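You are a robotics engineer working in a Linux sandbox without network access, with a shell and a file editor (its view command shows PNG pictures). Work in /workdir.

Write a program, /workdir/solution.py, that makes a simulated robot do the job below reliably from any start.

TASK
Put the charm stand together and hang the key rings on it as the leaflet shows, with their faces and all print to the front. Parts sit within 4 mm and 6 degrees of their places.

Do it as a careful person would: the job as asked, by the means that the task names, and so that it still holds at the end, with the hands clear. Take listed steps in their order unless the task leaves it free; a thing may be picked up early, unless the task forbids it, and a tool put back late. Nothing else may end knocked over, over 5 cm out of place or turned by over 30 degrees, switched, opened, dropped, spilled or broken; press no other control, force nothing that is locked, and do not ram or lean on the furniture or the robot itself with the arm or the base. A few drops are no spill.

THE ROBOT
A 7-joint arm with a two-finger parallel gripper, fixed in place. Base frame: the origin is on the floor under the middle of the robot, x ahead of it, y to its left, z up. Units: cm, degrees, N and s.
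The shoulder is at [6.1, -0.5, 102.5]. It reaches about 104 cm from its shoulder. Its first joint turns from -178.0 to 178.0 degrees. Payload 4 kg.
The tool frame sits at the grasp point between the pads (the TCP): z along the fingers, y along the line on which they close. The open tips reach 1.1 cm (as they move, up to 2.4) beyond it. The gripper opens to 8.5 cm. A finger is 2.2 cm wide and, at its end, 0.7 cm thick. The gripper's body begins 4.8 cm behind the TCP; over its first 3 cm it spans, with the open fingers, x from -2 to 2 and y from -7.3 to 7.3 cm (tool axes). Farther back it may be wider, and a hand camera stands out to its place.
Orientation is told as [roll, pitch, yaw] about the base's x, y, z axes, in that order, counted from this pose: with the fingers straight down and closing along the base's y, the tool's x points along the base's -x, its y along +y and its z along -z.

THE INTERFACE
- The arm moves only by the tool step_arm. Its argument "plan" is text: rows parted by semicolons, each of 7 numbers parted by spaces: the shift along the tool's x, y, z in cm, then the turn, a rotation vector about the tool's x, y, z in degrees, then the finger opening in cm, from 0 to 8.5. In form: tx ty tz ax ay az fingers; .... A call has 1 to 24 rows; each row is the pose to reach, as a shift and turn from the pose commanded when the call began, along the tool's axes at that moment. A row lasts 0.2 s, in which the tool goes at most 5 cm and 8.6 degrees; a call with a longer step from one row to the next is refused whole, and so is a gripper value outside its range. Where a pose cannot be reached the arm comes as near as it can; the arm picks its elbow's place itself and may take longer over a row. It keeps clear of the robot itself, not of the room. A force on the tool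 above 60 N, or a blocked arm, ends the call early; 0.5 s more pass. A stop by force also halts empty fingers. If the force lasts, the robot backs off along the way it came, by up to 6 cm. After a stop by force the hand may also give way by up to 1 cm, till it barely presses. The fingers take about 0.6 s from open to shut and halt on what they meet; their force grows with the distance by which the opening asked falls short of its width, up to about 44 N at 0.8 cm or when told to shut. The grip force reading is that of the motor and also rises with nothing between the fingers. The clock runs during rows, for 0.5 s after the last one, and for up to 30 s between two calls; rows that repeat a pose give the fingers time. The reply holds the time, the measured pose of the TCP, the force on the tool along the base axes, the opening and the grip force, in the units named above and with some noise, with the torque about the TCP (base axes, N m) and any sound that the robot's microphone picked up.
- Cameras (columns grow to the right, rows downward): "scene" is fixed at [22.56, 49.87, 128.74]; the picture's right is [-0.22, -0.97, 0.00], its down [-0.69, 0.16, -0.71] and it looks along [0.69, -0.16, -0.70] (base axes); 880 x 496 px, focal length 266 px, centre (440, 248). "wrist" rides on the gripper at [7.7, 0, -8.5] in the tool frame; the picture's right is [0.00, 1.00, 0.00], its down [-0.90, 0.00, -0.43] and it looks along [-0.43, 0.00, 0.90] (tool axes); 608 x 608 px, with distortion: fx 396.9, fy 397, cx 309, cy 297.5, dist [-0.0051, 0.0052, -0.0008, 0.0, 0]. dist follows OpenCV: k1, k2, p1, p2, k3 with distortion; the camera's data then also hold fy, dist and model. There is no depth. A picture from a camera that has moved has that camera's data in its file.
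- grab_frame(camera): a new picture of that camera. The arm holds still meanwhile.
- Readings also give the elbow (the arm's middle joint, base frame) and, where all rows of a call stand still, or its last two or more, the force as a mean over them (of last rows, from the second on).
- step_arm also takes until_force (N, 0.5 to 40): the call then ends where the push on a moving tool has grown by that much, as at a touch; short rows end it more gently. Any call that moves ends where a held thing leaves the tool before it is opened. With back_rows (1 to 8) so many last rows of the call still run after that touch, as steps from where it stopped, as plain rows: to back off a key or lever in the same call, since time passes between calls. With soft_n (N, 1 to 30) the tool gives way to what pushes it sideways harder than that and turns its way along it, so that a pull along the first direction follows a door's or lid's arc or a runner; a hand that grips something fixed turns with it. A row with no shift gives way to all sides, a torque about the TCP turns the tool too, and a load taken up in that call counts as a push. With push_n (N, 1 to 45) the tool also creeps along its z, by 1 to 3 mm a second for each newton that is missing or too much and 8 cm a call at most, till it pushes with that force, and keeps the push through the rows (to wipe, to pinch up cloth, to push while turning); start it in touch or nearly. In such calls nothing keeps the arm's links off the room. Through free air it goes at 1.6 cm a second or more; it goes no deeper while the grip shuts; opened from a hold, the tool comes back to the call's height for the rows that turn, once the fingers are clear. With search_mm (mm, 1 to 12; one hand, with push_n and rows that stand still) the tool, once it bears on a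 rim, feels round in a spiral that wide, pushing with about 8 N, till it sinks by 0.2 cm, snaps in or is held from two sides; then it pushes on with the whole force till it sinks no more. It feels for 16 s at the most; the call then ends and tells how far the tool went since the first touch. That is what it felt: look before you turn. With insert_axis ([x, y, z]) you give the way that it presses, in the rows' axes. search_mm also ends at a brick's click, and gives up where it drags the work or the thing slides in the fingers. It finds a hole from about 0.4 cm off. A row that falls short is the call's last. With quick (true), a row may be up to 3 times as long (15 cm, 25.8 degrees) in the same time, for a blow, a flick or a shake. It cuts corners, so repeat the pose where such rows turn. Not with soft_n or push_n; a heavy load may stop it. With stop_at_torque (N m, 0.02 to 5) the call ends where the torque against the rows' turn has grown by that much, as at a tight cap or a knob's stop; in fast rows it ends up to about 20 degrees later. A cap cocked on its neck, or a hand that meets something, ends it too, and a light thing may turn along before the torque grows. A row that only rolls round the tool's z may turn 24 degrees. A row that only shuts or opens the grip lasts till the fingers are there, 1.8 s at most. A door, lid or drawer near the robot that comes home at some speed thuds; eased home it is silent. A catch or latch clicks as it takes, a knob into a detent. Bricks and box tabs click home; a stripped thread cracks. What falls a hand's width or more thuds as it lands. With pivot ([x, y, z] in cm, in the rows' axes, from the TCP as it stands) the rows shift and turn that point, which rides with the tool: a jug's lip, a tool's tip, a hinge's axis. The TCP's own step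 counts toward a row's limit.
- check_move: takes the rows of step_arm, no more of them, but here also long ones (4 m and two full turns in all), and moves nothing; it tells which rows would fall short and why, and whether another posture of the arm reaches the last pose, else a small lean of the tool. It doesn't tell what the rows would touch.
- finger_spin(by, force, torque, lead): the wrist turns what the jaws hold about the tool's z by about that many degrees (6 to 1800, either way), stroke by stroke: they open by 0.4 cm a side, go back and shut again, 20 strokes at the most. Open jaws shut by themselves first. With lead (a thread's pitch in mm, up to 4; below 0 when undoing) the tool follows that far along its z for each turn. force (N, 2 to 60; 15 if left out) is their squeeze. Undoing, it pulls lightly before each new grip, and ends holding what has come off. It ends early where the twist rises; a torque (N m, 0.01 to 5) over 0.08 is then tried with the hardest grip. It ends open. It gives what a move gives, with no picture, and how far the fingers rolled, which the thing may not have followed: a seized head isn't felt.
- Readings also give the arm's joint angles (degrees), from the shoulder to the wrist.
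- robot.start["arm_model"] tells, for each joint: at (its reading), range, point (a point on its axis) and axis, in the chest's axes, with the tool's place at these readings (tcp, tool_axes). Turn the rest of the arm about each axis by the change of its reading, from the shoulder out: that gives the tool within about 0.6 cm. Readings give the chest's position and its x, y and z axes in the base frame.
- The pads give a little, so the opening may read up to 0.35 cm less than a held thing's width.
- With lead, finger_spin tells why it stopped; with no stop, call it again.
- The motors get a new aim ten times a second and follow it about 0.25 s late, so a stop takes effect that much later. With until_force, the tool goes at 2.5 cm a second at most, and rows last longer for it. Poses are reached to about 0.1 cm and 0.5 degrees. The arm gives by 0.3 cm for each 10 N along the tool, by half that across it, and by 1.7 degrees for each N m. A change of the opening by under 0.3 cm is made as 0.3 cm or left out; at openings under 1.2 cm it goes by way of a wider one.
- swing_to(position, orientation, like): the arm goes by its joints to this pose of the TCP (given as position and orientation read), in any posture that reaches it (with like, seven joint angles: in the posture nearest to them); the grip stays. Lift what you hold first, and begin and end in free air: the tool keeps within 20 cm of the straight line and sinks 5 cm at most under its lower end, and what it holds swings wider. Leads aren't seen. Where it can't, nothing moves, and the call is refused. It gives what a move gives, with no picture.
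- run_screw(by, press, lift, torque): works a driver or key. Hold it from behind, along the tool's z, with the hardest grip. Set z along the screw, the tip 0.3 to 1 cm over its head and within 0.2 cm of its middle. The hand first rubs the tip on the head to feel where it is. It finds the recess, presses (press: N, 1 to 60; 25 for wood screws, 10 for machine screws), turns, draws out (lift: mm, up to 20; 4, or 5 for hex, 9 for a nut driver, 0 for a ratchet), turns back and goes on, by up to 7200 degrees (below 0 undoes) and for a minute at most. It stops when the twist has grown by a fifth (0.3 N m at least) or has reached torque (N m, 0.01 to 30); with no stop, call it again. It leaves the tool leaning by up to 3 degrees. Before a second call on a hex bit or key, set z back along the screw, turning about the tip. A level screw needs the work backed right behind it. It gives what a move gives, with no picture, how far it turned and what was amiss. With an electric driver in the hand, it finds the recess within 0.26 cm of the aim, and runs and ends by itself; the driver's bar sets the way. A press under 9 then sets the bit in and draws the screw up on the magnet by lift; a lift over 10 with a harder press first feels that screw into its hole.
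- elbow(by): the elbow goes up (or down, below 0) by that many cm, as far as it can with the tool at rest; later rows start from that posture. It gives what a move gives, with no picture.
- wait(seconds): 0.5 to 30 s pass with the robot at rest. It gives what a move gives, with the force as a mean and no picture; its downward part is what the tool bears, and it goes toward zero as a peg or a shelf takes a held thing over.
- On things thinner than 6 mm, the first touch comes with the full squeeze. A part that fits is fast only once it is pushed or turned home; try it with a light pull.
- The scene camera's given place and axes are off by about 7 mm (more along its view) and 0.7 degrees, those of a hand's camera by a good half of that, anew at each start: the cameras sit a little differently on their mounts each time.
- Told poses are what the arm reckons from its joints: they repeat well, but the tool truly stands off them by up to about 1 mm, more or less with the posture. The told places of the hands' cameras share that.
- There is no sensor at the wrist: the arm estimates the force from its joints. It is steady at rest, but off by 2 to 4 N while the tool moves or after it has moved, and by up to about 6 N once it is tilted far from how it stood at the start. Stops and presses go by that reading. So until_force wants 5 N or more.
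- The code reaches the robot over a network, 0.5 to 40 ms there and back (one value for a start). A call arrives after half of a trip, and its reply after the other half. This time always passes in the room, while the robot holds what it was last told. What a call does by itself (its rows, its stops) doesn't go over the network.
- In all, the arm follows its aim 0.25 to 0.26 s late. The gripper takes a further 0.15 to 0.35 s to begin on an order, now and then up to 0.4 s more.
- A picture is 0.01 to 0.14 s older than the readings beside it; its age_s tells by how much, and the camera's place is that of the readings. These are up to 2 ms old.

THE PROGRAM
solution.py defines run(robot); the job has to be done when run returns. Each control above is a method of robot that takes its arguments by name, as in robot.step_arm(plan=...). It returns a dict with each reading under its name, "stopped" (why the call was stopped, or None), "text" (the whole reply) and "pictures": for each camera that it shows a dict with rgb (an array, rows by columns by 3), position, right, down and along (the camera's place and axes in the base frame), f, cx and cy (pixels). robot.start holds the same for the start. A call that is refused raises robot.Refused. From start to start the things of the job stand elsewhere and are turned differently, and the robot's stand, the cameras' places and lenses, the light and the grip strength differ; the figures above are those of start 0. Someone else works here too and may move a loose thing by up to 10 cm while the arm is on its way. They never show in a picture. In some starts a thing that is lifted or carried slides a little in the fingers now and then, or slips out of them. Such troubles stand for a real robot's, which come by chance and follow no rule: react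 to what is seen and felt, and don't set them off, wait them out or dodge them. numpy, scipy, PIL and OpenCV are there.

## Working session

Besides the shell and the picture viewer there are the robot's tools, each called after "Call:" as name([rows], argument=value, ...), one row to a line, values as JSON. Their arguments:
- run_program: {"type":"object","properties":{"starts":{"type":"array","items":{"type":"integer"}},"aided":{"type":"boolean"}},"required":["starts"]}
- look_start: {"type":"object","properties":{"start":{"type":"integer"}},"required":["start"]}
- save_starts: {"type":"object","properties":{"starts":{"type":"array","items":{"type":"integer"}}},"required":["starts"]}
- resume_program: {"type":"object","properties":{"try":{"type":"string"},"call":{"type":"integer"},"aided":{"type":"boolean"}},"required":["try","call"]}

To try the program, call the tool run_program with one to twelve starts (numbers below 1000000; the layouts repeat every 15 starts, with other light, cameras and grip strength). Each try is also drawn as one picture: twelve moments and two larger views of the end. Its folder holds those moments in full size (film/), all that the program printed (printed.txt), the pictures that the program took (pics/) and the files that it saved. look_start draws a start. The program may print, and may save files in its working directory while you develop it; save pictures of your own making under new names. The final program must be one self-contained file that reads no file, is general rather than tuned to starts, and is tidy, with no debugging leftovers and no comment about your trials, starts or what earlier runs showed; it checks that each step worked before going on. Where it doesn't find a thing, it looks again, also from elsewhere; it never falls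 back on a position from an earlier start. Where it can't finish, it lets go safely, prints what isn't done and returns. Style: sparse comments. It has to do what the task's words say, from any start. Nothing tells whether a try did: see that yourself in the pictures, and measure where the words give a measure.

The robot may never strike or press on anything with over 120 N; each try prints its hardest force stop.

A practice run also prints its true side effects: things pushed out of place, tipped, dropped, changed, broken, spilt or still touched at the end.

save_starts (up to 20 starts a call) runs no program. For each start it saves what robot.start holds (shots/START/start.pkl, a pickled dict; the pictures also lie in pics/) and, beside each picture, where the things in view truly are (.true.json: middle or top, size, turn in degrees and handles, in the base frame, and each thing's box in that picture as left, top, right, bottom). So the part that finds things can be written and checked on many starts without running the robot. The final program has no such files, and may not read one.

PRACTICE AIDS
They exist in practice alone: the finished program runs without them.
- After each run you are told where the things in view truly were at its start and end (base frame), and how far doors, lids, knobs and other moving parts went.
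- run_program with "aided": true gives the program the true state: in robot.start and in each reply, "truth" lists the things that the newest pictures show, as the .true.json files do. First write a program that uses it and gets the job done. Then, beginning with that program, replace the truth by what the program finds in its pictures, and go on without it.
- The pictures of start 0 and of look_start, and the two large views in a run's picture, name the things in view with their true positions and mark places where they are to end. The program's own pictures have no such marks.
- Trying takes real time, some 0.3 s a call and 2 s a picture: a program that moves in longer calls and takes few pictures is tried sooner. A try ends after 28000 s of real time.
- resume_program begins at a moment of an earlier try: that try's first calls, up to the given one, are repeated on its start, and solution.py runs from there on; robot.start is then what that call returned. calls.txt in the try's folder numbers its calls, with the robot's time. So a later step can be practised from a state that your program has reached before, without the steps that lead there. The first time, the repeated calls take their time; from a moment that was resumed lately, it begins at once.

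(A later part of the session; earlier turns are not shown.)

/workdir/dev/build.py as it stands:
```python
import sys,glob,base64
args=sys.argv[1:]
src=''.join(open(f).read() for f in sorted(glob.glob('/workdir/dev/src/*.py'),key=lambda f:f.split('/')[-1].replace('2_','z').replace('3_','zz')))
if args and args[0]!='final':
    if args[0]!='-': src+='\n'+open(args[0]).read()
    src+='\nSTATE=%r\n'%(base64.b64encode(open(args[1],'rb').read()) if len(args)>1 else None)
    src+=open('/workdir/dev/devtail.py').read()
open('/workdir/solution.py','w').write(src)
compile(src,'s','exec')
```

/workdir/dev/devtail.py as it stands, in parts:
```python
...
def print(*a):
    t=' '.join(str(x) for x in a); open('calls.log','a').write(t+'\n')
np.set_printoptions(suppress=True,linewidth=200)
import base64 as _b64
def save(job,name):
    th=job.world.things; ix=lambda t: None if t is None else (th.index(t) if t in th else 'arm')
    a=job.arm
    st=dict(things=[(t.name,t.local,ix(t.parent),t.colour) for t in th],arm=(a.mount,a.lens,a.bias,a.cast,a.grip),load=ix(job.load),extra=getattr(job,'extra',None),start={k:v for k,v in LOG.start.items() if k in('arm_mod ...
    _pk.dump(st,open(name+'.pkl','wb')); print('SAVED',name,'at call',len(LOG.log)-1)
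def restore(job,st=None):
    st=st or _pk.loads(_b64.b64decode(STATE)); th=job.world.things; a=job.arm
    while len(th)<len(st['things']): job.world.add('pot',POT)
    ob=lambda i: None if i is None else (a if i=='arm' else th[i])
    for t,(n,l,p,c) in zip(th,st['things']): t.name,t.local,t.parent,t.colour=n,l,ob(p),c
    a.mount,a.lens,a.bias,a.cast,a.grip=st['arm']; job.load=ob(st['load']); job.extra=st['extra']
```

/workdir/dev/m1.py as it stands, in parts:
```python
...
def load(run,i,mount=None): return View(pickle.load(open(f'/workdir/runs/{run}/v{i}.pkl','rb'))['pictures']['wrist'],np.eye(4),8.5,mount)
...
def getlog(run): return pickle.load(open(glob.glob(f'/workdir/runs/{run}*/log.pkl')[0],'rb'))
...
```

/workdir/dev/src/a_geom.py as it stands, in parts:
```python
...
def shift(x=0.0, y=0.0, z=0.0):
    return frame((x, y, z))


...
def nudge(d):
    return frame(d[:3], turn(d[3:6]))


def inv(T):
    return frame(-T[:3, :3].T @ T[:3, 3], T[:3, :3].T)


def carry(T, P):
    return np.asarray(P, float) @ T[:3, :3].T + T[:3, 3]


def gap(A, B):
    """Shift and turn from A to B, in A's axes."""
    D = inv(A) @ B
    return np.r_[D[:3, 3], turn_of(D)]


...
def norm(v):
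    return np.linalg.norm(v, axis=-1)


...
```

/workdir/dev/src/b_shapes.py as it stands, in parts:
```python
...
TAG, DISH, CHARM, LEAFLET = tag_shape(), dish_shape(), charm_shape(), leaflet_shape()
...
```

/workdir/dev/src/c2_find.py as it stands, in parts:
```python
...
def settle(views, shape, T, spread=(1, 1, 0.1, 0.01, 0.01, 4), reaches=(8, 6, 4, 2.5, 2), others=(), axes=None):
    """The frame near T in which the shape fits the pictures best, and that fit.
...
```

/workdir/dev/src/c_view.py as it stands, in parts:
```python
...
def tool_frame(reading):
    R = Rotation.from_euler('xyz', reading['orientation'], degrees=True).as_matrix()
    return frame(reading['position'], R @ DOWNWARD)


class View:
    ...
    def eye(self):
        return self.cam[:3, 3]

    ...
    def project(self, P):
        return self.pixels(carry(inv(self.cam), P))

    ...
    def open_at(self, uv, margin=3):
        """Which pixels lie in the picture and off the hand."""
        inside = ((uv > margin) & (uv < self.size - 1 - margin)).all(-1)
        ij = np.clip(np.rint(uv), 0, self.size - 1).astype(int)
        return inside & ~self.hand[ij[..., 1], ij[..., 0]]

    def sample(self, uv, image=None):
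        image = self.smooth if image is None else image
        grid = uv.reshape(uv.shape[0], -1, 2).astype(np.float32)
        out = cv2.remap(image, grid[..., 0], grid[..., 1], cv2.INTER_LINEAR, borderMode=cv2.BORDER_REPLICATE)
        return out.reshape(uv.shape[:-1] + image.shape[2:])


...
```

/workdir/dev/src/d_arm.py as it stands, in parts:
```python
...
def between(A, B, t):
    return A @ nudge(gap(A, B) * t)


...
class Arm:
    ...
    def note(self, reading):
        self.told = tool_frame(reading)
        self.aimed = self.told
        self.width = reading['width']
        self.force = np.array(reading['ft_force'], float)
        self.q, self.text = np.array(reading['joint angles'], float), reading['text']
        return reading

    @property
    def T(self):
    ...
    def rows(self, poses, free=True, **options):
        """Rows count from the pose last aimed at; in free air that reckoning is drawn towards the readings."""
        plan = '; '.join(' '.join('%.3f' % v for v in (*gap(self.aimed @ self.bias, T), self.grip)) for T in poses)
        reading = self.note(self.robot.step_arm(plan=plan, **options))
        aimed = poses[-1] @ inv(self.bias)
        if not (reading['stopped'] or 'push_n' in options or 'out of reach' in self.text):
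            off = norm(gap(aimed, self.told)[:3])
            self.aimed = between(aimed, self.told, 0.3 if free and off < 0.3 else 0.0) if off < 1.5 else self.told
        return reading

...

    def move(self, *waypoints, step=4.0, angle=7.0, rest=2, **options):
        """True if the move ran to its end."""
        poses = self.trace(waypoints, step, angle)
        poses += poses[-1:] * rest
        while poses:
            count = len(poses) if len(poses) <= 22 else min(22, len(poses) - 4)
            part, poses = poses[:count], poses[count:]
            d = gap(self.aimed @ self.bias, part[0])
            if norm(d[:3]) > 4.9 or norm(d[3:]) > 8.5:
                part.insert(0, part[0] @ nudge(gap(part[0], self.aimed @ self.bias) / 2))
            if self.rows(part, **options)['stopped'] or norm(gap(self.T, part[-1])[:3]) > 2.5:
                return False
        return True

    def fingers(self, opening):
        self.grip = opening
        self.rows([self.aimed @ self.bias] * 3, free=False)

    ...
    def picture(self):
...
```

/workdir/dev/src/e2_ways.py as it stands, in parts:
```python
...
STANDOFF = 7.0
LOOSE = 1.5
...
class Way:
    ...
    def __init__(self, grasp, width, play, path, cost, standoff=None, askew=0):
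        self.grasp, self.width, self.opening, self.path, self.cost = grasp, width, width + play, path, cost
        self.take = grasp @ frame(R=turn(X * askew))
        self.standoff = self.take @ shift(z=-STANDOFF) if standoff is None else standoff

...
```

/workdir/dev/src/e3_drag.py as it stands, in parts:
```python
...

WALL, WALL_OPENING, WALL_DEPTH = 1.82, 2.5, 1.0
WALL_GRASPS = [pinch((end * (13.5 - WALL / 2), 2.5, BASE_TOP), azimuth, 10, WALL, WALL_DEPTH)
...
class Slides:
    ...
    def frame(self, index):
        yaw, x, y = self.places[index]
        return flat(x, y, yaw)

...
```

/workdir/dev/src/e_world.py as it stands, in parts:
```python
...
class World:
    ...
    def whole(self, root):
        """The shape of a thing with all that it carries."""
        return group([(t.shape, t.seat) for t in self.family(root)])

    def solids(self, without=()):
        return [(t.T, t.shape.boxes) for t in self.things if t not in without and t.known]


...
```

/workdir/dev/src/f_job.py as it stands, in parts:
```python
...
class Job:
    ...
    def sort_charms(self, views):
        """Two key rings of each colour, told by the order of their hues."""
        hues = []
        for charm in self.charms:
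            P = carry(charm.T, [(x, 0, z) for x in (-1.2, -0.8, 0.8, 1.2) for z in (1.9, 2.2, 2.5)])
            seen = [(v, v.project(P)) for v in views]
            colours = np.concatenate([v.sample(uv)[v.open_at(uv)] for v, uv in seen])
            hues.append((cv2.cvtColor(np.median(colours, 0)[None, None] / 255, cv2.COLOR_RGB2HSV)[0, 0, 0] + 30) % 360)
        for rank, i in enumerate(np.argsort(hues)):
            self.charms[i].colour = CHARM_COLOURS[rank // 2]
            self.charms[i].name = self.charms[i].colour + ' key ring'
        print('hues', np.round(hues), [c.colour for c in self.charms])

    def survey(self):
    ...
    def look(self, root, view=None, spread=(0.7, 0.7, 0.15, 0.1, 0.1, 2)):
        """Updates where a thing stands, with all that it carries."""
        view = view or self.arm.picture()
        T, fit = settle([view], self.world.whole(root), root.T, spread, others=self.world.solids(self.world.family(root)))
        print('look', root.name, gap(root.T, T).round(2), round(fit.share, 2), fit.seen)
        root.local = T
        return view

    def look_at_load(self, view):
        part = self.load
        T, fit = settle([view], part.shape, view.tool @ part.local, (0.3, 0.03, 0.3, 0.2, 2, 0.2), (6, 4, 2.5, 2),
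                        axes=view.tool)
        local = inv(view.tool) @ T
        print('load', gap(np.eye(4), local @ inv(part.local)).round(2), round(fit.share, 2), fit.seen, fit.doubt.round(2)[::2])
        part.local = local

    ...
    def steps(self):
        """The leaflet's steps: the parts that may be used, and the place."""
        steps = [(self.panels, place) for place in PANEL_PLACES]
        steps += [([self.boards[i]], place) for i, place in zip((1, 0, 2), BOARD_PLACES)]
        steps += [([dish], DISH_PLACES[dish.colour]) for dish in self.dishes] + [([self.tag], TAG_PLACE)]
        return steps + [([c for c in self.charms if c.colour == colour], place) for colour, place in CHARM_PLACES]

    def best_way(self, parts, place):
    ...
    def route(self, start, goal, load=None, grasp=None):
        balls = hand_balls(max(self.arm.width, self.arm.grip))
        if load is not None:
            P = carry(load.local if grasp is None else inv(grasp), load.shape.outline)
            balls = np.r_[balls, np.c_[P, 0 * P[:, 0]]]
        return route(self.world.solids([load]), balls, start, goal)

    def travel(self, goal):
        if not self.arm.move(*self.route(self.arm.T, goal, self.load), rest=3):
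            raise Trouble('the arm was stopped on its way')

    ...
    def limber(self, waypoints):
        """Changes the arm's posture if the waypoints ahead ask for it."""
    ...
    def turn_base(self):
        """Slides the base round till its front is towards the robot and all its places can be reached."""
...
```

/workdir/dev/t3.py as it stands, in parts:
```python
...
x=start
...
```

View /workdir/pics/a.png

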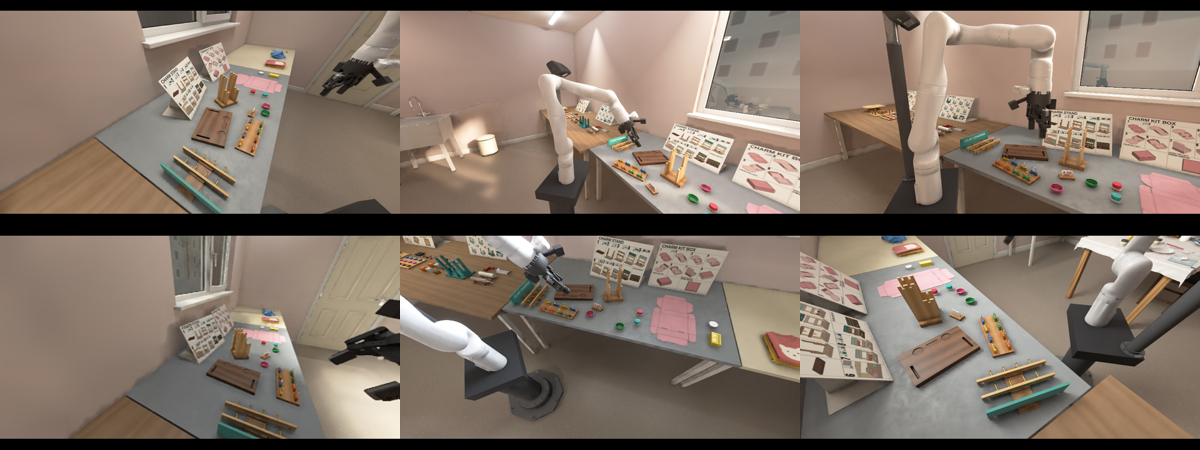

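```bash
cd /workdir; export OMP_NUM_THREADS=1; python3 - <<'EOF'
p='/workdir/dev/src/f_job.py'; s=open(p).read()
a=s.index("            P = carry(charm.T, [(x, 0, z)"); b=s.index("        for rank, i in")
s=s[:a]+'''            P = carry(charm.T, list(itertools.product((-1.4, -1.1, -0.8, 0.8, 1.1, 1.4), (-0.2, 0, 0.2), (2, 2.4, 2.8))))
            colours = np.concatenate([v.sample(uv)[v.open_at(uv)] for v, uv in [(v, v.project(P)) for v in views]])
            hue, strength, _ = cv2.cvtColor(colours[None] / 255, cv2.COLOR_RGB2HSV)[0].T
            hues.append(np.median((hue[strength >= np.median(strength)] + 30) % 360))
'''+s[b:]
s+='''
    # ---- the parts

    def take(self, part, way):
        arm = self.arm
        arm.grip = way.opening
        self.travel(part.T @ way.standoff)
        view = self.look(part.root)
        standoff, _, take, _ = way.taking(part.T)
        print('approach', arm.move(standoff, take @ shift(z=0), step=1.5, until_force=12), gap(take, arm.T).round(2))
        arm.fingers(way.squeeze)
        d = gap(np.eye(4), inv(arm.T) @ part.T @ way.take)
        print('held', d.round(2), arm.width)
        part.parent, part.local, self.load = arm, nudge(d * (1, 0, 1, 0, 1, 0)) @ inv(way.grasp), part
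        arm.move(shift(z=3.5) @ arm.T, step=1.0, until_force=25)
        self.look_at_load(arm.picture())

    def holding(self, T):
        """The tool's frame that brings the load to T in the base's frame."""
        return self.base.T @ T @ inv(self.load.local)

    def seat(self, part, way):
        arm, place = self.arm, way.path[-1]
        self.travel(self.holding(way.path[0]))
        self.look_at_load(self.look(self.base))
        arm.move(self.holding(way.path[1]), step=1.5)
        self.look_at_load(self.look(self.base))

    def lower(self, part, way):
        arm, place = self.arm, way.path[-1]
        depth = gap(place, way.path[1])[2] - LOOSE
        arm.move(self.holding(shift(z=depth + 0.15) @ place), step=0.7)
        for _ in range(4):
            off = gap(self.base.T @ place, part.T)
            print('off', off.round(2))
            if off[2] < 0.15:
                break
            arm.rows([arm.T] * 2, push_n=10, search_mm=3, insert_axis=(arm.T[:3, :3].T @ -Z).round(4).tolist())

    def release(self, part, way):
        arm, place = self.arm, way.path[-1]
        arm.fingers(way.width + way.release)
        part.parent, part.local, self.load = self.base, place, None
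        arm.move(arm.T @ shift(z=-STANDOFF), step=1.5)
        view = self.look(self.base)
        T, fit = settle([view], part.shape, part.T, (0.3, 0.3, 0.3, 2, 2, 2), others=self.world.solids([part]))
        print('placed', gap(part.T, T).round(2), round(fit.share, 2), fit.seen)

    def hang(self, part, way):
        arm = self.arm
        for T in way.path[2:]:
            print('hang', arm.move(self.holding(T), step=0.8, until_force=8), gap(self.base.T @ T, part.T).round(2))
        arm.picture()

    def fetch(self, parts, place):
        merit, part, way = self.best_way(parts, place)
        print('STEP', part.name, round(merit, 2), 'tilt', round(np.degrees(np.arccos(-way.grasp[2, 2]))))
        taking, setting = way.taking(part.T), way.setting(self.base.T)
        self.limber([*taking, *self.route(taking[-1], setting[0], part, way.grasp), *setting])
        self.take(part, way)
        self.seat(part, way)
        return part, way

    def do(self, parts, place):
        part, way = self.fetch(parts, place)
        (self.hang if part.shape is CHARM else self.lower)(part, way)
        self.release(part, way)
'''
open(p,'w').write(s)
p='/workdir/dev/src/e2_ways.py'; s=open(p).read()
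s=s.replace("        self.take = grasp @","        self.squeeze, self.release = 0, min(play, 0.9) if width < 3 or width > 4 else 0.4\n        self.take = grasp @")
open(p,'w').write(s)
p='/workdir/dev/src/e3_drag.py'; s=open(p).read()
s=s.replace("1.82, 2.5, 1.0","1.82, 2.5, 0.55")
open(p,'w').write(s)
p='/workdir/dev/devtail.py'; s=open(p).read()
s=s.replace("np.set_printoptions(suppress=True,linewidth=200)","np.set_printoptions(suppress=True,linewidth=200,legacy='1.25')")
open(p,'w').write(s)
EOF
cat > dev/x5.py <<'EOF'
def run(robot):
    j=Job(robot); restore(j); j.arm.picture()
    for k,(parts,place) in enumerate(j.steps()):
        if any(p.parent is j.base and np.allclose(p.local,place,atol=.3) for p in parts): continue
        j.do(parts,place); save(j,f's{k}')
        if k==LAST: break
LAST=2
EOF
python3 dev/build.py dev/x5.py runs/013_start1/turned.pkl
```

```text
(no output)
```

Call:
resume_program(try="runs/013_start1", call=27)

```text
start 1: the program ran to its end; ended at 233 s after 49 calls; force stops 0; side effects: none; picture: runs/014_start1/film.png
truly, at the start (base frame, cm): slotted stand base middle [62.4, 38.4, 75.2], turned 62.0 degrees; stepped side panel middle [73.6, 18.0, 85.4], turned -39.0 degrees; stepped side panel middle [79.6, 13.3, 85.4], turned -39.0 degrees; peg rail middle [32.8, 38.3, 76.1], turned 50.0 degrees; peg rail middle [28.2, 42.1, 76.1], turned 50.0 degrees; header sign middle [22.6, 46.8, 78.4], turned 50.0 degrees; price tag middle [57.2, 9.4, 76.5], turned -31.0 degrees; pink clay dish middle [73.6, 0.7, 75.1], turned -130.0 degrees; green clay dish middle [51.5, -0.5, 75.1], turned 35.0 degrees; orange cat key ring middle [32.0, 21.8, 77.3], turned -27.0 degrees; green cat key ring middle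 [48.5, 13.3, 77.3], turned -27.0 degrees; orange cat key ring middle [37.5, 19.0, 77.3], turned -27.0 degrees; green cat key ring middle [43.0, 16.1, 77.3], turned -27.0 degrees; blue bear key ring middle [40.3, 24.3, 77.3], turned -27.0 degrees; yellow bear key ring middle [45.8, 21.4, 77.3], turned -27.0 degrees; blue bear key ring middle [51.3, 18.6, 77.3], turned -27.0 degrees
truly, at the end (base frame, cm): slotted stand base middle [61.6, 40.0, 75.2], turned -10.0 degrees; stepped side panel middle [50.9, 44.9, 85.5], turned -10.0 degrees; stepped side panel middle [72.9, 41.1, 85.5], turned -10.0 degrees; peg rail middle [32.8, 38.3, 76.1], turned 50.0 degrees; peg rail middle [61.3, 39.4, 87.4], turned -7.0 degrees; header sign middle [22.6, 46.8, 78.4], turned 50.0 degrees; price tag middle [57.2, 9.4, 76.5], turned -31.0 degrees; pink clay dish middle [73.6, 0.7, 75.1], turned -130.0 degrees; green clay dish middle [51.5, -0.5, 75.1], turned 35.0 degrees; orange cat key ring middle [32.0, 21.8, 77.3], turned -27.0 degrees; green cat key ring middle [48.5, 13.3, 77.3], turned -27.0 degrees; orange cat key ring middle [37.5, 19.0, 77.3], turned -27.0 degrees; green cat key ring middle [43.0, 16.1, 77.3], turned -27.0 degrees; blue bear key ring middle [40.3, 24.3, 77.3], turned -27.0 degrees; yellow bear key ring middle [45.8, 21.4, 77.3], turned -27.0 degrees; blue bear key ring middle [51.3, 18.6, 77.3], turned -27.0 degrees
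```

```bash
cd /workdir; cut -c1-330 runs/014_start1/calls.log
```

```text
STEP side panel 1.5 tilt 50
  #2 step_ t=76 p=[67.91, 10.86, 87.15] w=2.92 F=[1, 3, -1] q=[-20, 45, -16, 99, -76, 31, 128] 
look panel holder [ 0.02  0.01 -0.02  0.01 -0.06 -0.01] 0.77 549
  #4 step_ until_force=12 t=80 p=[71.27, 15.11, 82.69] w=2.92 F=[1, 1, 0] q= 
approach True [ 0.05  0.01  0.01 -0.05 -0.06 -0.26]
  #5 step_ t=81 p=[71.27, 15.1, 82.69] w=0.89 F=[1, 2, -1] q= 
held [-0.05 -0.01 -0.01 -0.27 -0.24 -0.06] 0.89
  #6 step_ until_force=25 t=84 p=[71.34, 15.09, 86.23] w=0.89 F=[0, 1, -2] q= 
load [-0.01  0.    0.06  0.01 -0.91 -0.04] 0.83 90 [0.02 0.03 0.18]
  #8 step_ t=87 p=[49.78, 38.19, 88.81] w=0.89 F=[0, 3, -1] q=[-1, 43, -31, 111, -89, 21, 144] 
look base [-0.06 -0.01 -0.13 -0.01  0.01 -0.48] 0.99 92
load [-0.04 -0.    0.14  0.02 -0.56  0.01] 0.74 92 [0.02 0.04 0.15]
  #10 step_ t=89 p=[50.32, 41.15, 86.23] w=0.89 F=[0, 1, -1] q= 
look base [-0.03 -0.03 -0.    0.    0.    0.03] 0.99 72
load [ 0.   -0.   -0.    0.01  0.04 -0.  ] 0.78 91 [0.02 0.04 0.15]
  #12 step_ t=91 p=[50.33, 41.21, 84.89] w=0.89 F=[0, 1, 0] q= 
off [ 0.03  0.07  2.14  0.18 -0.08  0.03]
  #13 step_ push_n=10 search_mm=3 t=94 p=[50.35, 41.24, 82.6] w=0.89 F=[0, 2, 2] q= the tool went since the first touch: [0.0, 0.1, -1.65] | stopped in row 2: it sank and bears again, or is held from two sides; the commanded pose is now the measured one
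off [ 0.01  0.22 -0.09  0.99 -0.3   0.5 ]
  #14 step_ t=96 p=[50.35, 41.24, 82.6] w=1.81 F=[0, 2, 1] q= 
  #15 step_ t=98 p=[49.24, 35.8, 86.78] w=1.81 F=[-1, 3, 0] q= 
look base [ 0.09 -0.07  0.08  0.02  0.19  0.05] 0.56 413
placed [-0.09  0.04  0.16  0.27  0.36  1.24] 0.59 278
SAVED s0 at call 16
STEP side panel 1.5 tilt 50
  #17 step_ t=102 p=[73.8, 6.18, 87.09] w=2.92 F=[-1, 2, 0] q=[-16, 50, -5, 85, -69, 43, 118] 
look panel holder [-0.04  0.01  0.04 -0.03 -0.02  0.47] 0.95 408
  #19 step_ until_force=12 t=106 p=[77.21, 10.3, 82.65] w=2.92 F=[0, 1, -1] q= 
approach True [-0.07  0.02 -0.    0.15  0.03 -0.12]
  #20 step_ t=108 p=[77.21, 10.3, 82.65] w=0.89 F=[0, 1, 0] q= 
held [ 0.07 -0.02  0.   -0.15 -0.13  0.12] 0.89
  #21 step_ until_force=25 t=110 p=[77.2, 10.24, 86.11] w=0.89 F=[1, 2, -3] q= 
load [-0.05  0.    0.05  0.03 -0.66  0.07] 0.87 90 [0.02 0.03 0.18]
  #23 step_ t=113 p=[71.69, 33.48, 88.92] w=0.89 F=[-1, 2, 0] q=[5, 57, -7, 66, -56, 50, 105] 
look base [-0.02  0.07 -0.11  0.01  0.01  0.01] 0.94 93
load [ 0.04 -0.01 -0.13 -0.01  0.71  0.03] 0.9 86 [0.02 0.02 0.12]
  #25 step_ t=115 p=[72.24, 36.62, 86.07] w=0.89 F=[0, 2, 0] q= 
look base [-0.08  0.04  0.    0.    0.    0.09] 1.0 70
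load [-0.   -0.    0.04 -0.01 -0.3  -0.01] 0.9 87 [0.02 0.03 0.17]
  #27 step_ t=117 p=[72.25, 36.68, 84.81] w=0.89 F=[-1, 2, 0] q= 
off [ 0.01 -0.04  2.07 -0.21 -0.06 -0.17]
  #28 step_ push_n=10 search_mm=3 t=136 p=[72.35, 37.0, 82.57] w=0.89 F=[-4, -4, 9] q= the tool went since the first touch: [0.03, 0.25, -0.08]
off [ 0.07  0.36 -0.13  0.29 -0.18 -0.63]
  #29 step_ t=138 p=[72.34, 36.99, 82.58] w=1.81 F=[-1, 2, 1] q= 
  #30 step_ t=140 p=[71.11, 32.06, 86.45] w=1.81 F=[0, 2, 0] q= 
look base [ 0.03  0.24 -0.04  0.06  0.38 -0.09] 0.68 431
placed [-0.04 -0.14 -0.09 -0.73  0.21  0.03] 0.77 259
SAVED s1 at call 31
STEP rail 0.36 tilt 18
  #32 step_ t=145 p=[25.37, 40.76, 84.86] w=2.11 F=[1, 1, 0] q=[38, 32, -41, 119, -119, -31, 108] 
look rail holder [ 0.04 -0.02 -0.06  0.04 -0.07  0.05] 0.95 768
  #34 step_ until_force=12 t=149 p=[26.74, 42.47, 78.21] w=2.11 F=[0, 1, 3] q= 
approach True [-0.33 -0.04  0.34  0.32 -0.32 -0.73]
  #35 step_ t=150 p=[26.74, 42.44, 78.25] w=0.93 F=[0, 0, 2] q= 
held [ 0.34  0.02 -0.3  -0.19  0.32  0.35] 0.93
  #36 step_ until_force=25 t=153 p=[26.59, 42.34, 81.28] w=0.93 F=[1, 1, -1] q= 
load [-0.01  0.    0.02 -0.03  0.12  0.14] 0.87 127 [0.08 0.11 1.06]
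  #38 step_ t=157 p=[59.65, 40.68, 95.99] w=0.89 F=[1, -1, -1] q=[32, 50, -30, 53, -140, -75, 109] 
look base [-0.03 -0.02  0.04 -0.03  0.02  0.02] 0.83 465
load [ 0.05 -0.02 -0.05  0.   -0.69  0.04] 0.9 123 [0.07 0.11 0.98]
  #40 step_ t=159 p=[60.8, 40.35, 92.22] w=0.89 F=[2, 1, -1] q= 
look base [ 0.   -0.01 -0.01 -0.01  0.01 -0.04] 0.81 414
load [ 0.01  0.01 -0.03 -0.01 -0.07  0.02] 0.86 125 [0.08 0.12 1.05]
  #42 step_ t=161 p=[60.81, 40.37, 90.89] w=0.89 F=[1, 0, 0] q= 
off [-0.19  0.16  2.61 -0.55  0.01  0.45]
  #43 step_ push_n=10 search_mm=3 t=179 p=[60.62, 40.38, 89.94] w=0.93 F=[3, 2, 7] q= the tool went since the first touch: [-0.17, -0.16, 0.01]
off [-0.37  0.18  1.66 -0.16 -0.08  2.97]
  #44 step_ push_n=10 search_mm=3 t=195 p=[60.67, 40.42, 89.89] w=0.93 F=[1, 0, 8] q= the tool went since the first touch: [0.05, 0.04, -0.06]
off [-0.32  0.22  1.61 -0.43 -0.29  3.78]
  #45 step_ push_n=10 search_mm=3 t=212 p=[60.84, 40.45, 89.88] w=0.96 F=[3, 1, 8] q= the tool went since the first touch: [0.16, 0.02, -0.02]
off [-0.17  0.32  1.6  -0.33 -0.18  5.61]
  #46 step_ push_n=10 search_mm=3 t=229 p=[60.87, 40.55, 89.41] w=0.93 F=[2, 4, 6] q= the tool went since the first touch: [0.03, 0.1, -0.46]
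  #47 step_ t=231 p=[60.87, 40.54, 89.38] w=1.85 F=[1, 0, -1] q= 
  #48 step_ t=233 p=[58.62, 40.38, 95.31] w=1.85 F=[1, 0, 0] q= 
look base [-0.06 -0.03  0.    0.02 -0.02  1.89] 0.5 884
placed [ 0.04  0.01 -0.03 -0.45  0.25  0.02] 0.23 340
SAVED s2 at call 49
```

```bash
cd /workdir; export OMP_NUM_THREADS=1; cat >> dev/m1.py <<'EOF'
def track(run,lo=0,hi=9999):
    L=getlog(run); C=tool_frame(L[0][2])
    for i,(n,k,r) in enumerate(L[1:],1):
        if 'position' not in r: continue
        T=tool_frame(r)
        if n=='step_arm':
            rows=np.array([list(map(float,x.split())) for x in k['plan'].split(';')]); C=C@nudge(rows[-1][:6])
            d=gap(C,T)
            if lo<=i<=hi: print(i,len(rows),(C[:3,:3]@d[:3]).round(2),(C[:3,:3]@d[3:]).round(2),np.round(r['joint angles']).astype(int),r['stopped'] or '')
        if n!='step_arm' or r['stopped'] or 'push_n' in k or 'reach' in r['text']: C=T
EOF
python3 - <<'EOF'
exec(open('/workdir/dev/m1.py').read())
track('014')
print(getlog('014')[32][2]['text'])
EOF
```

```text
2 17 [ 0.01 -0.02  0.06] [-0.33 -0.25  0.07] [-20  46 -17 100 -76  32 128] 
4 9 [0.02 0.03 0.09] [-0.31 -0.28  0.16] [-16  54 -19  94 -81  26 132] 
5 3 [0.02 0.02 0.09] [ 0.2  -0.12  0.2 ] [-16  54 -19  94 -80  27 132] 
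6 8 [0.06 0.01 0.1 ] [-0.26 -0.12  0.06] [-14  49 -17  94 -76  29 124] 
8 14 [-0.    0.02 -0.01] [-0.08 -0.18 -0.06] [ -1  43 -32 112 -89  22 145] 
10 7 [ 0.04 -0.06 -0.  ] [-0.05 -0.29  0.09] [   3   48  -31  110 -101   20  156] 
12 6 [0.04 0.02 0.03] [ 0.03 -0.31  0.08] [   4   49  -29  110 -105   22  160] 
13 2 [ 0.04  0.02 -2.32] [ 0.66 -0.61  0.54] [   6   52  -26  110 -109   25  167] stopped in row 2: it sank and bears again, or is held from two sides; the commanded pose is now the measured one
14 3 [0. 0. 0.] [0. 0. 0.] [   6   52  -26  110 -109   25  167] 
15 9 [ 0.08  0.02 -0.04] [0. 0. 0.] [  1  44 -23 116 -98  30 156] 
17 16 [ 0.08  0.06 -0.04] [-0.15 -0.01  0.01] [-16  50  -5  85 -69  43 118] 
19 9 [ 0.06  0.01 -0.04] [-0.04 -0.05  0.19] [-12  58  -7  79 -71  39 118] 
20 3 [ 0.06  0.01 -0.04] [ 0.04 -0.11  0.19] [-12  58  -7  79 -71  39 118] 
21 8 [ 0.05 -0.01 -0.04] [-0.14  0.02  0.06] [-11  54  -5  79 -68  41 113] 
23 12 [ 0.03  0.01 -0.03] [ 0.05  0.15 -0.06] [  6  57  -8  67 -57  51 105] 
25 7 [-0.03 -0.01 -0.09] [ 0.05 -0.01 -0.03] [  9  60  -6  64 -58  48 105] 
27 6 [ 0.01  0.   -0.03] [-0.22  0.01 -0.16] [  9  62  -7  64 -58  48 106] 
28 2 [ 0.11  0.32 -2.3 ] [ 0.4 -0.2 -0.5] [  8  64 -10  64 -58  45 108] 
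29 3 [-0.01 -0.01  0.01] [0.01 0.06 0.08] [  8  64 -10  64 -58  45 108] 
30 9 [-0.02  0.37 -0.54] [-0.66  0.26  0.55] [  4  58 -10  69 -56  49 108] 
32 17 [-0.12 -0.12 -0.47] [-0.15  0.21  0.83] [  38   33  -41  119 -120  -31  108] 
34 9 [-0.17 -0.1  -0.4 ] [-0.2   0.25  0.79] [  46   41  -30  118 -104  -24   94] 
35 3 [-0.17 -0.13 -0.36] [-0.2   0.25  0.39] [  46   41  -30  118 -104  -25   94] 
36 7 [-0.16 -0.06 -0.44] [-0.38  0.16  0.47] [  42   38  -36  117 -113  -29  103] 
38 18 [-0.11  0.3  -0.59] [-0.33  0.09  0.49] [  32   50  -30   53 -140  -75  110] 
40 7 [-0.14  0.3  -0.54] [-0.54  0.13  0.43] [  31   52  -30   56 -138  -71  108] 
42 6 [-0.15  0.27 -0.5 ] [-0.56  0.09  0.44] [  31   53  -29   57 -138  -69  107] 
43 2 [-0.19  0.05 -0.91] [ 0.34 -0.19  2.52] [  30   53  -32   60 -135  -67  107] 
44 2 [ 0.05  0.04 -0.05] [-0.31 -0.16  0.8 ] [  29   54  -34   60 -134  -67  107] 
45 2 [ 0.17  0.03 -0.01] [0.11 0.09 1.83] [  28   54  -36   60 -132  -67  108] 
46 2 [ 0.03  0.1  -0.47] [-0.29 -1.08  0.63] [  28   54  -36   62 -130  -66  107] 
47 3 [ 0.   -0.01 -0.03] [ 0.09 -0.01 -0.17] [  28   54  -36   62 -130  -66  107] 
48 9 [ 0.1  -0.42 -0.66] [-1.    0.49  0.03] [  28   50  -39   60 -132  -74  109] 
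time: 145.0
position: [25.37, 40.76, 84.86]
orientation: [-0.1, 17.8, -128.7]
ft_force: [0.9, 1.1, 0.2]
mean force: [0.85, 1.05, 0.26]
ft_torque: [-0.2, 0.16, 0.09]
width: 2.11
grasp_force: 0.0
joint angles: [38.1, 32.7, -41.3, 119.1, -119.8, -31.2, 108.1]
elbow: [23.99, 13.29, 138.1]
joints allow a turn about the tool's z of: [330.0, -80.0]
chest position: [0.0, -0.0, 102.49]
chest axes: [[1.0, 0.0, 0.0], [0.0, 1.0, 0.0], [0.0, 0.0, 1.0]]
```

View /workdir/runs/014_start1/film.png

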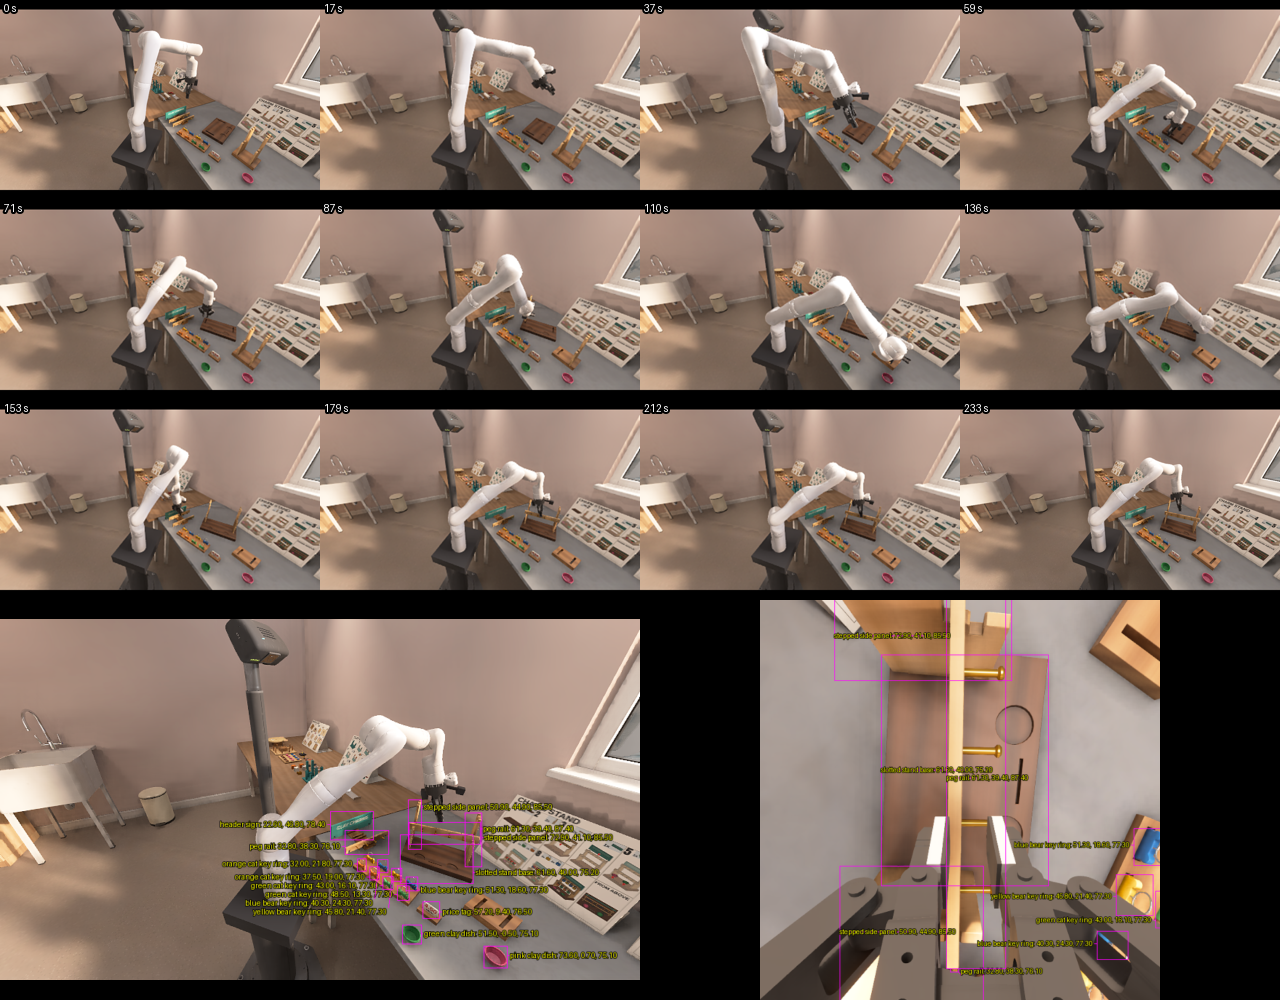

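```bash
cd /workdir; export OMP_NUM_THREADS=1; python3 - <<'EOF'
p='/workdir/dev/src/d_arm.py'; s=open(p).read()
a=s.index("        if not (reading['stopped'] or 'push_n'"); b=s.index("        return reading\n\n    def trace")
s=s[:a]+'''        d = gap(aimed, self.told)
        if not (reading['stopped'] or 'push_n' in options or 'out of reach' in self.text):
            resting = free and len(poses) > 2 and np.allclose(poses[-1], poses[-3])
            self.aimed = between(aimed, self.told, resting * (0.3 if norm(d[:3]) < 0.15 and norm(d[3:]) < 0.55 else 0.9))
'''+s[b:]
s=s.replace("def move(self, *waypoints, step=4.0, angle=7.0, rest=2, **options):","def move(self, *waypoints, step=4.0, angle=7.0, rest=2, free=True, **options):")
s=s.replace("self.rows(part, **options)['stopped']","self.rows(part, free, **options)['stopped']")
open(p,'w').write(s)
EOF
cat > dev/x6.py <<'EOF'
def run(robot):
    j=Job(robot); restore(j); j.arm.picture()
    parts,place=j.steps()[2]
    part,way=j.fetch(parts,place); save(j,'hover')
    a=j.arm
    for err in [(0,0,0),(.12,0,0),(0,.12,0),(.12,-.12,0.4),(-.2,.15,-.6)]:
        E=nudge([err[0],err[1],0,0,0,err[2]])
        at=lambda z,x=0,y=0,w=0: j.holding(shift(z=z)@place@E@nudge([x,y,0,0,0,w]))
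        a.move(at(3.3),step=1); print('ERR',err,gap(j.base.T@place,part.T).round(2))
        for amp in (.15,.3,.45,.6,.6,.8,.8,0):
            a.move(at(-.3),step=.4,until_force=6,free=False)
            off=gap(j.base.T@place,part.T); print('off',off.round(2))
            if off[2]<.2 or amp==0: break
            ph=np.linspace(0,2*np.pi,22)
            a.rows([at(off[2]-.15,amp*np.sin(p),0,5*amp*np.sin(2*p)) for p in ph],free=False)
            print('wig',amp,gap(j.base.T@place,part.T).round(2))
        a.picture()
        a.move(at(4.5),step=.6); j.look_at_load(j.look(j.base))
EOF
python3 dev/build.py dev/x6.py runs/014_start1/s1.pkl
```

```text
(no output)
```

Call:
resume_program(try="runs/014_start1", call=58)

```text
start 1: the program ran to its end; ended at 204 s after 36 calls; force stops 0; side effects: stand rail1 is still touched; picture: runs/015_start1/film.png
truly, at the start (base frame, cm): slotted stand base middle [62.4, 38.4, 75.2], turned 62.0 degrees; stepped side panel middle [73.6, 18.0, 85.4], turned -39.0 degrees; stepped side panel middle [79.6, 13.3, 85.4], turned -39.0 degrees; peg rail middle [32.8, 38.3, 76.1], turned 50.0 degrees; peg rail middle [28.2, 42.1, 76.1], turned 50.0 degrees; header sign middle [22.6, 46.8, 78.4], turned 50.0 degrees; price tag middle [57.2, 9.4, 76.5], turned -31.0 degrees; pink clay dish middle [73.6, 0.7, 75.1], turned -130.0 degrees; green clay dish middle [51.5, -0.5, 75.1], turned 35.0 degrees; orange cat key ring middle [32.0, 21.8, 77.3], turned -27.0 degrees; green cat key ring middle [48.5, 13.3, 77.3], turned -27.0 degrees; orange cat key ring middle [37.5, 19.0, 77.3], turned -27.0 degrees; green cat key ring middle [43.0, 16.1, 77.3], turned -27.0 degrees; blue bear key ring middle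 [40.3, 24.3, 77.3], turned -27.0 degrees; yellow bear key ring middle [45.8, 21.4, 77.3], turned -27.0 degrees; blue bear key ring middle [51.3, 18.6, 77.3], turned -27.0 degrees
truly, at the end (base frame, cm): slotted stand base middle [61.7, 39.7, 75.2], turned -11.0 degrees; stepped side panel middle [51.6, 46.3, 86.4], turned -11.0 degrees; stepped side panel middle [46.6, 28.0, 87.0], turned 87.0 degrees; peg rail middle [32.8, 38.3, 76.1], turned 50.0 degrees; peg rail middle [61.2, 38.5, 91.1], turned -11.0 degrees; header sign middle [22.6, 46.8, 78.4], turned 50.0 degrees; price tag middle [57.2, 9.4, 76.5], turned -31.0 degrees; pink clay dish middle [73.6, 0.7, 75.1], turned -130.0 degrees; green clay dish middle [51.5, -0.5, 75.1], turned 35.0 degrees; orange cat key ring middle [29.0, 20.3, 77.3], turned -35.0 degrees; green cat key ring middle [44.3, 9.7, 77.3], turned -34.0 degrees; orange cat key ring middle [34.1, 16.8, 77.3], turned -34.0 degrees; green cat key ring middle [39.2, 13.2, 77.3], turned -34.0 degrees; blue bear key ring middle [37.5, 21.7, 77.3], turned -34.0 degrees; yellow bear key ring middle [42.6, 18.2, 77.3], turned -34.0 degrees; blue bear key ring middle [47.6, 14.7, 77.3], turned -34.0 degrees
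```

```bash
cd /workdir; cut -c1-230 runs/015_start1/calls.log
```

```text
STEP rail 0.36 tilt 18
  #2 step_ t=152 p=[25.41, 40.87, 85.48] w=2.07 F=[0, 0, 1] q=[31, 36, -52, 118, -113, -38, 102] 
look rail holder [-0.   -0.   -0.03  0.02 -0.08  0.05] 0.91 798
  #4 step_ until_force=12 t=156 p=[26.88, 42.6, 78.66] w=2.07 F=[1, 1, 1] q= 
approach True [ 0.03  0.    0.01 -0.06 -0.06  0.32]
  #5 step_ t=158 p=[26.89, 42.59, 78.58] w=0.89 F=[1, 1, 0] q= 
held [-0.   -0.02 -0.08  0.06 -0.04 -0.32] 0.89
  #6 step_ until_force=25 t=160 p=[26.97, 42.57, 82.1] w=0.89 F=[1, 1, -1] q= 
load [ 0.11  0.01 -0.05  0.02 -1.04 -0.08] 0.91 129 [0.08 0.1  0.99]
  #8 step_ t=165 p=[59.89, 40.25, 96.79] w=0.89 F=[1, 0, -1] q=[28, 50, -39, 54, -131, -77, 104] 
look base [ 0.07 -0.37  0.03  0.01 -0.01  0.65] 0.64 482
load [-0.   -0.01 -0.    0.03  0.02 -0.02] 0.9 127 [0.08 0.11 1.06]
  #10 step_ t=167 p=[61.14, 39.69, 93.13] w=0.89 F=[0, 0, 3] q= 
look base [ 0.01  0.01 -0.02 -0.04 -0.04 -0.05] 0.62 456
load [-0.02 -0.    0.03 -0.02  0.04  0.04] 0.71 127 [0.09 0.11 1.14]
SAVED hover at call 11
  #12 step_ t=168 p=[61.14, 39.76, 91.92] w=0.93 F=[1, 0, 2] q= 
ERR (0, 0, 0) [-0.03  0.01  3.32 -0.06  0.2  -0.3 ]
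  #13 step_ until_force=6 t=171 p=[61.21, 39.73, 88.28] w=0.89 F=[0, 0, 2] q=[26, 55, -38, 61, -127, -68, 100] 
off [ 0.06 -0.02 -0.32 -0.15 -0.2   0.27]
  #15 step_ t=174 p=[61.19, 39.75, 93.08] w=0.89 F=[1, -1, 0] q=[27, 53, -39, 57, -129, -73, 103] 
look base [-0.01  0.01  0.01 -0.03 -0.03  0.01] 0.61 436
load [-0.12  0.    0.14 -0.06 -0.47  0.16] 0.38 137 [0.12 0.23 1.92]
  #17 step_ t=176 p=[61.3, 39.71, 92.1] w=0.89 F=[2, 0, -2] q= 
ERR (0.12, 0, 0) [ 0.09 -0.02  3.3  -0.14  0.12  0.07]
  #18 step_ until_force=6 t=179 p=[61.41, 39.74, 88.5] w=0.89 F=[0, -1, 0] q=[27, 55, -37, 60, -128, -67, 101] 
off [ 0.17  0.02 -0.31 -0.14  0.12  0.07]
  #20 step_ t=182 p=[61.33, 39.75, 93.26] w=0.89 F=[1, 0, -1] q=[27, 53, -38, 56, -129, -73, 104] 
look base [-0.    0.   -0.01 -0.03 -0.03 -0.02] 0.62 442
load [-0.09 -0.01  0.21 -0.02 -0.33  0.07] 0.38 143 [0.11 0.2  1.83]
  #22 step_ t=183 p=[61.31, 39.88, 92.26] w=0.89 F=[0, -1, -1] q= 
ERR (0, 0.12, 0) [ 0.07  0.16  3.26  0.09  0.07 -0.03]
  #23 step_ until_force=6 t=186 p=[61.3, 39.9, 88.66] w=0.89 F=[1, 1, 0] q=[27, 55, -37, 61, -127, -67, 100] 
off [ 0.04  0.17 -0.34  0.09  0.07 -0.03]
  #25 step_ t=189 p=[61.26, 39.84, 93.5] w=0.89 F=[2, 1, -1] q=[27, 52, -39, 57, -129, -73, 103] 
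look base [ 0.01 -0.02  0.01 -0.03 -0.04  0.07] 0.61 444
load [-0.08 -0.01  0.21 -0.01 -0.3   0.04] 0.42 145 [0.11 0.18 1.77]
  #27 step_ t=191 p=[61.25, 39.56, 92.52] w=0.89 F=[1, 0, -1] q= 
ERR (0.12, -0.12, 0.4) [ 0.1  -0.19  3.28 -0.1  -0.21  0.41]
  #28 step_ until_force=6 t=194 p=[61.36, 39.63, 88.93] w=0.89 F=[1, 1, 0] q=[27, 54, -37, 62, -127, -67, 100] 
off [ 0.17 -0.1  -0.31 -0.1  -0.21  0.41]
  #30 step_ t=197 p=[61.32, 39.62, 93.7] w=0.89 F=[1, 0, -1] q=[27, 52, -38, 57, -129, -72, 104] 
look base [-0.   -0.01 -0.02 -0.01 -0.01  0.01] 0.63 463
load [-0.   -0.   -0.1  -0.01  1.08  0.03] 0.43 143 [0.11 0.12 1.19]
  #32 step_ t=198 p=[61.12, 39.96, 92.43] w=0.89 F=[1, -1, 0] q= 
ERR (-0.2, 0.15, -0.6) [-0.14  0.2   3.29  0.18 -0.04 -0.52]
  #33 step_ until_force=6 t=201 p=[61.05, 39.93, 88.82] w=0.89 F=[1, 0, 1] q=[27, 55, -38, 60, -128, -68, 100] 
off [-0.23  0.16 -0.32  0.18 -0.04 -0.52]
  #35 step_ t=204 p=[61.03, 39.93, 93.71] w=0.89 F=[0, -1, -2] q=[27, 53, -39, 56, -129, -74, 104] 
look base [-0.    0.03  0.01 -0.01  0.   -0.06] 0.61 446
load [-0.06 -0.    0.14  0.01 -0.25  0.  ] 0.4 146 [0.11 0.19 1.79]
```

View /workdir/runs/015_start1/film.png

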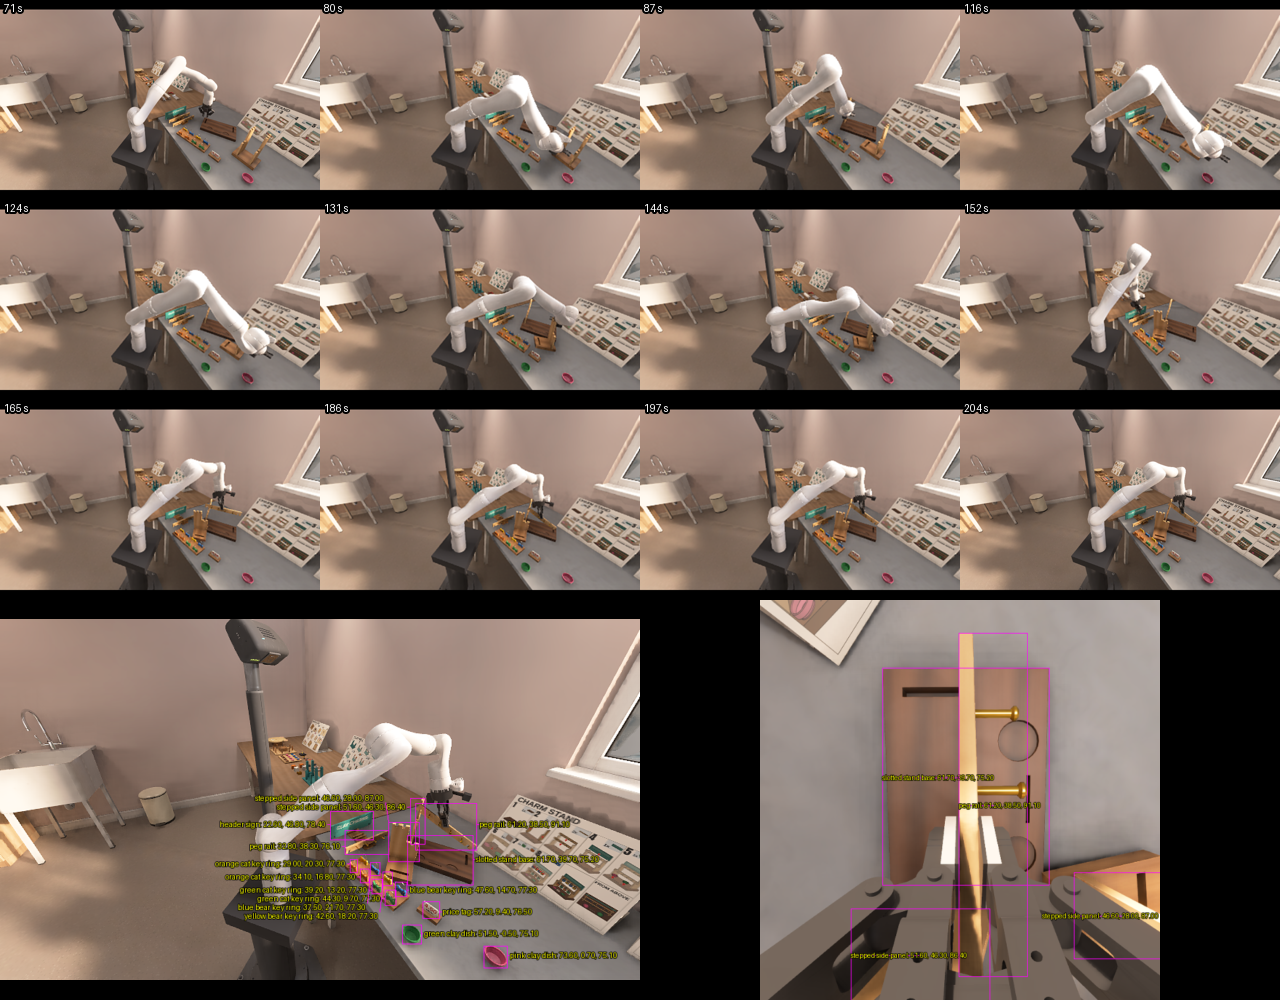

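```bash
cd /workdir; export OMP_NUM_THREADS=1
python3 - <<'EOF'
p='/workdir/dev/src/f_job.py'; s=open(p).read()
a=s.index("        for _ in range(4):\n            off = gap"); b=s.index("    def release")
s=s[:a]+'''        for _ in range(4):
            arm.move(self.holding(shift(z=-0.3) @ place), step=0.4, until_force=6, free=False)
            off = gap(self.base.T @ place, part.T)
            print('off', off.round(2))
            if off[2] < 0.25:
                break
            arm.rows([arm.T] * 2, push_n=10, search_mm=3, insert_axis=(arm.T[:3, :3].T @ -Z).round(4).tolist())
            off = gap(self.base.T @ place, part.T)
            print('off', off.round(2))
            if off[2] < 0.25:
                break

'''+s[b:]
open(p,'w').write(s)
p='/workdir/dev/x6.py'; s=open(p).read()
s=s.replace("j=Job(robot); restore(j); j.arm.picture()","j=Job(robot); j.survey(); j.turn_base(); j.do(*j.steps()[0]); j.do(*j.steps()[1])")
open(p,'w').write(s)
EOF
python3 dev/build.py dev/x6.py
```

```text
(no output)
```

Call:
run_program(starts=[9], aided=true)

```text
start 9: the program ran to its end; ended at 318 s after 95 calls; force stops 0; side effects: stand rail1 is still touched; picture: runs/016_start9/film.png
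truly, at the start (base frame, cm): slotted stand base middle [56.2, 38.9, 75.2], turned -3.0 degrees; stepped side panel middle [75.0, 25.1, 85.4], turned -48.0 degrees; stepped side panel middle [80.1, 19.4, 85.4], turned -48.0 degrees; peg rail middle [33.8, 46.8, 76.1], turned 44.0 degrees; peg rail middle [29.6, 51.2, 76.1], turned 44.0 degrees; header sign middle [24.6, 56.5, 78.4], turned 44.0 degrees; price tag middle [61.6, 8.7, 76.5], turned -23.0 degrees; pink clay dish middle [70.5, -6.5, 75.1], turned 152.0 degrees; green clay dish middle [82.9, 8.2, 75.1], turned -160.0 degrees; orange cat key ring middle [26.8, 26.3, 77.3], turned -48.0 degrees; green cat key ring middle [39.2, 12.5, 77.3], turned -48.0 degrees; orange cat key ring middle [30.9, 21.7, 77.3], turned -48.0 degrees; green cat key ring middle [35.1, 17.1, 77.3], turned -48.0 degrees; blue bear key ring middle [35.4, 25.7, 77.3], turned -48.0 degrees; yellow bear key ring middle [39.5, 21.1, 77.3], turned -48.0 degrees; blue bear key ring middle [43.7, 16.5, 77.3], turned -48.0 degrees
truly, at the end (base frame, cm): slotted stand base middle [56.3, 41.5, 75.2], turned -9.0 degrees; stepped side panel middle [45.7, 48.5, 86.4], turned -9.0 degrees; stepped side panel middle [67.8, 42.7, 85.4], turned -9.0 degrees; peg rail middle [33.8, 46.8, 76.1], turned 44.0 degrees; peg rail middle [56.5, 39.1, 90.4], turned -5.0 degrees; header sign middle [24.6, 56.5, 78.4], turned 44.0 degrees; price tag middle [61.6, 8.7, 76.5], turned -23.0 degrees; pink clay dish middle [70.5, -6.5, 75.1], turned 152.0 degrees; green clay dish middle [82.9, 8.2, 75.1], turned -160.0 degrees; orange cat key ring middle [26.8, 26.3, 77.3], turned -48.0 degrees; green cat key ring middle [39.2, 12.5, 77.3], turned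 -48.0 degrees; orange cat key ring middle [30.9, 21.7, 77.3], turned -48.0 degrees; green cat key ring middle [35.1, 17.1, 77.3], turned -48.0 degrees; blue bear key ring middle [35.4, 25.7, 77.3], turned -48.0 degrees; yellow bear key ring middle [39.5, 21.1, 77.3], turned -48.0 degrees; blue bear key ring middle [43.7, 16.5, 77.3], turned -48.0 degrees
```

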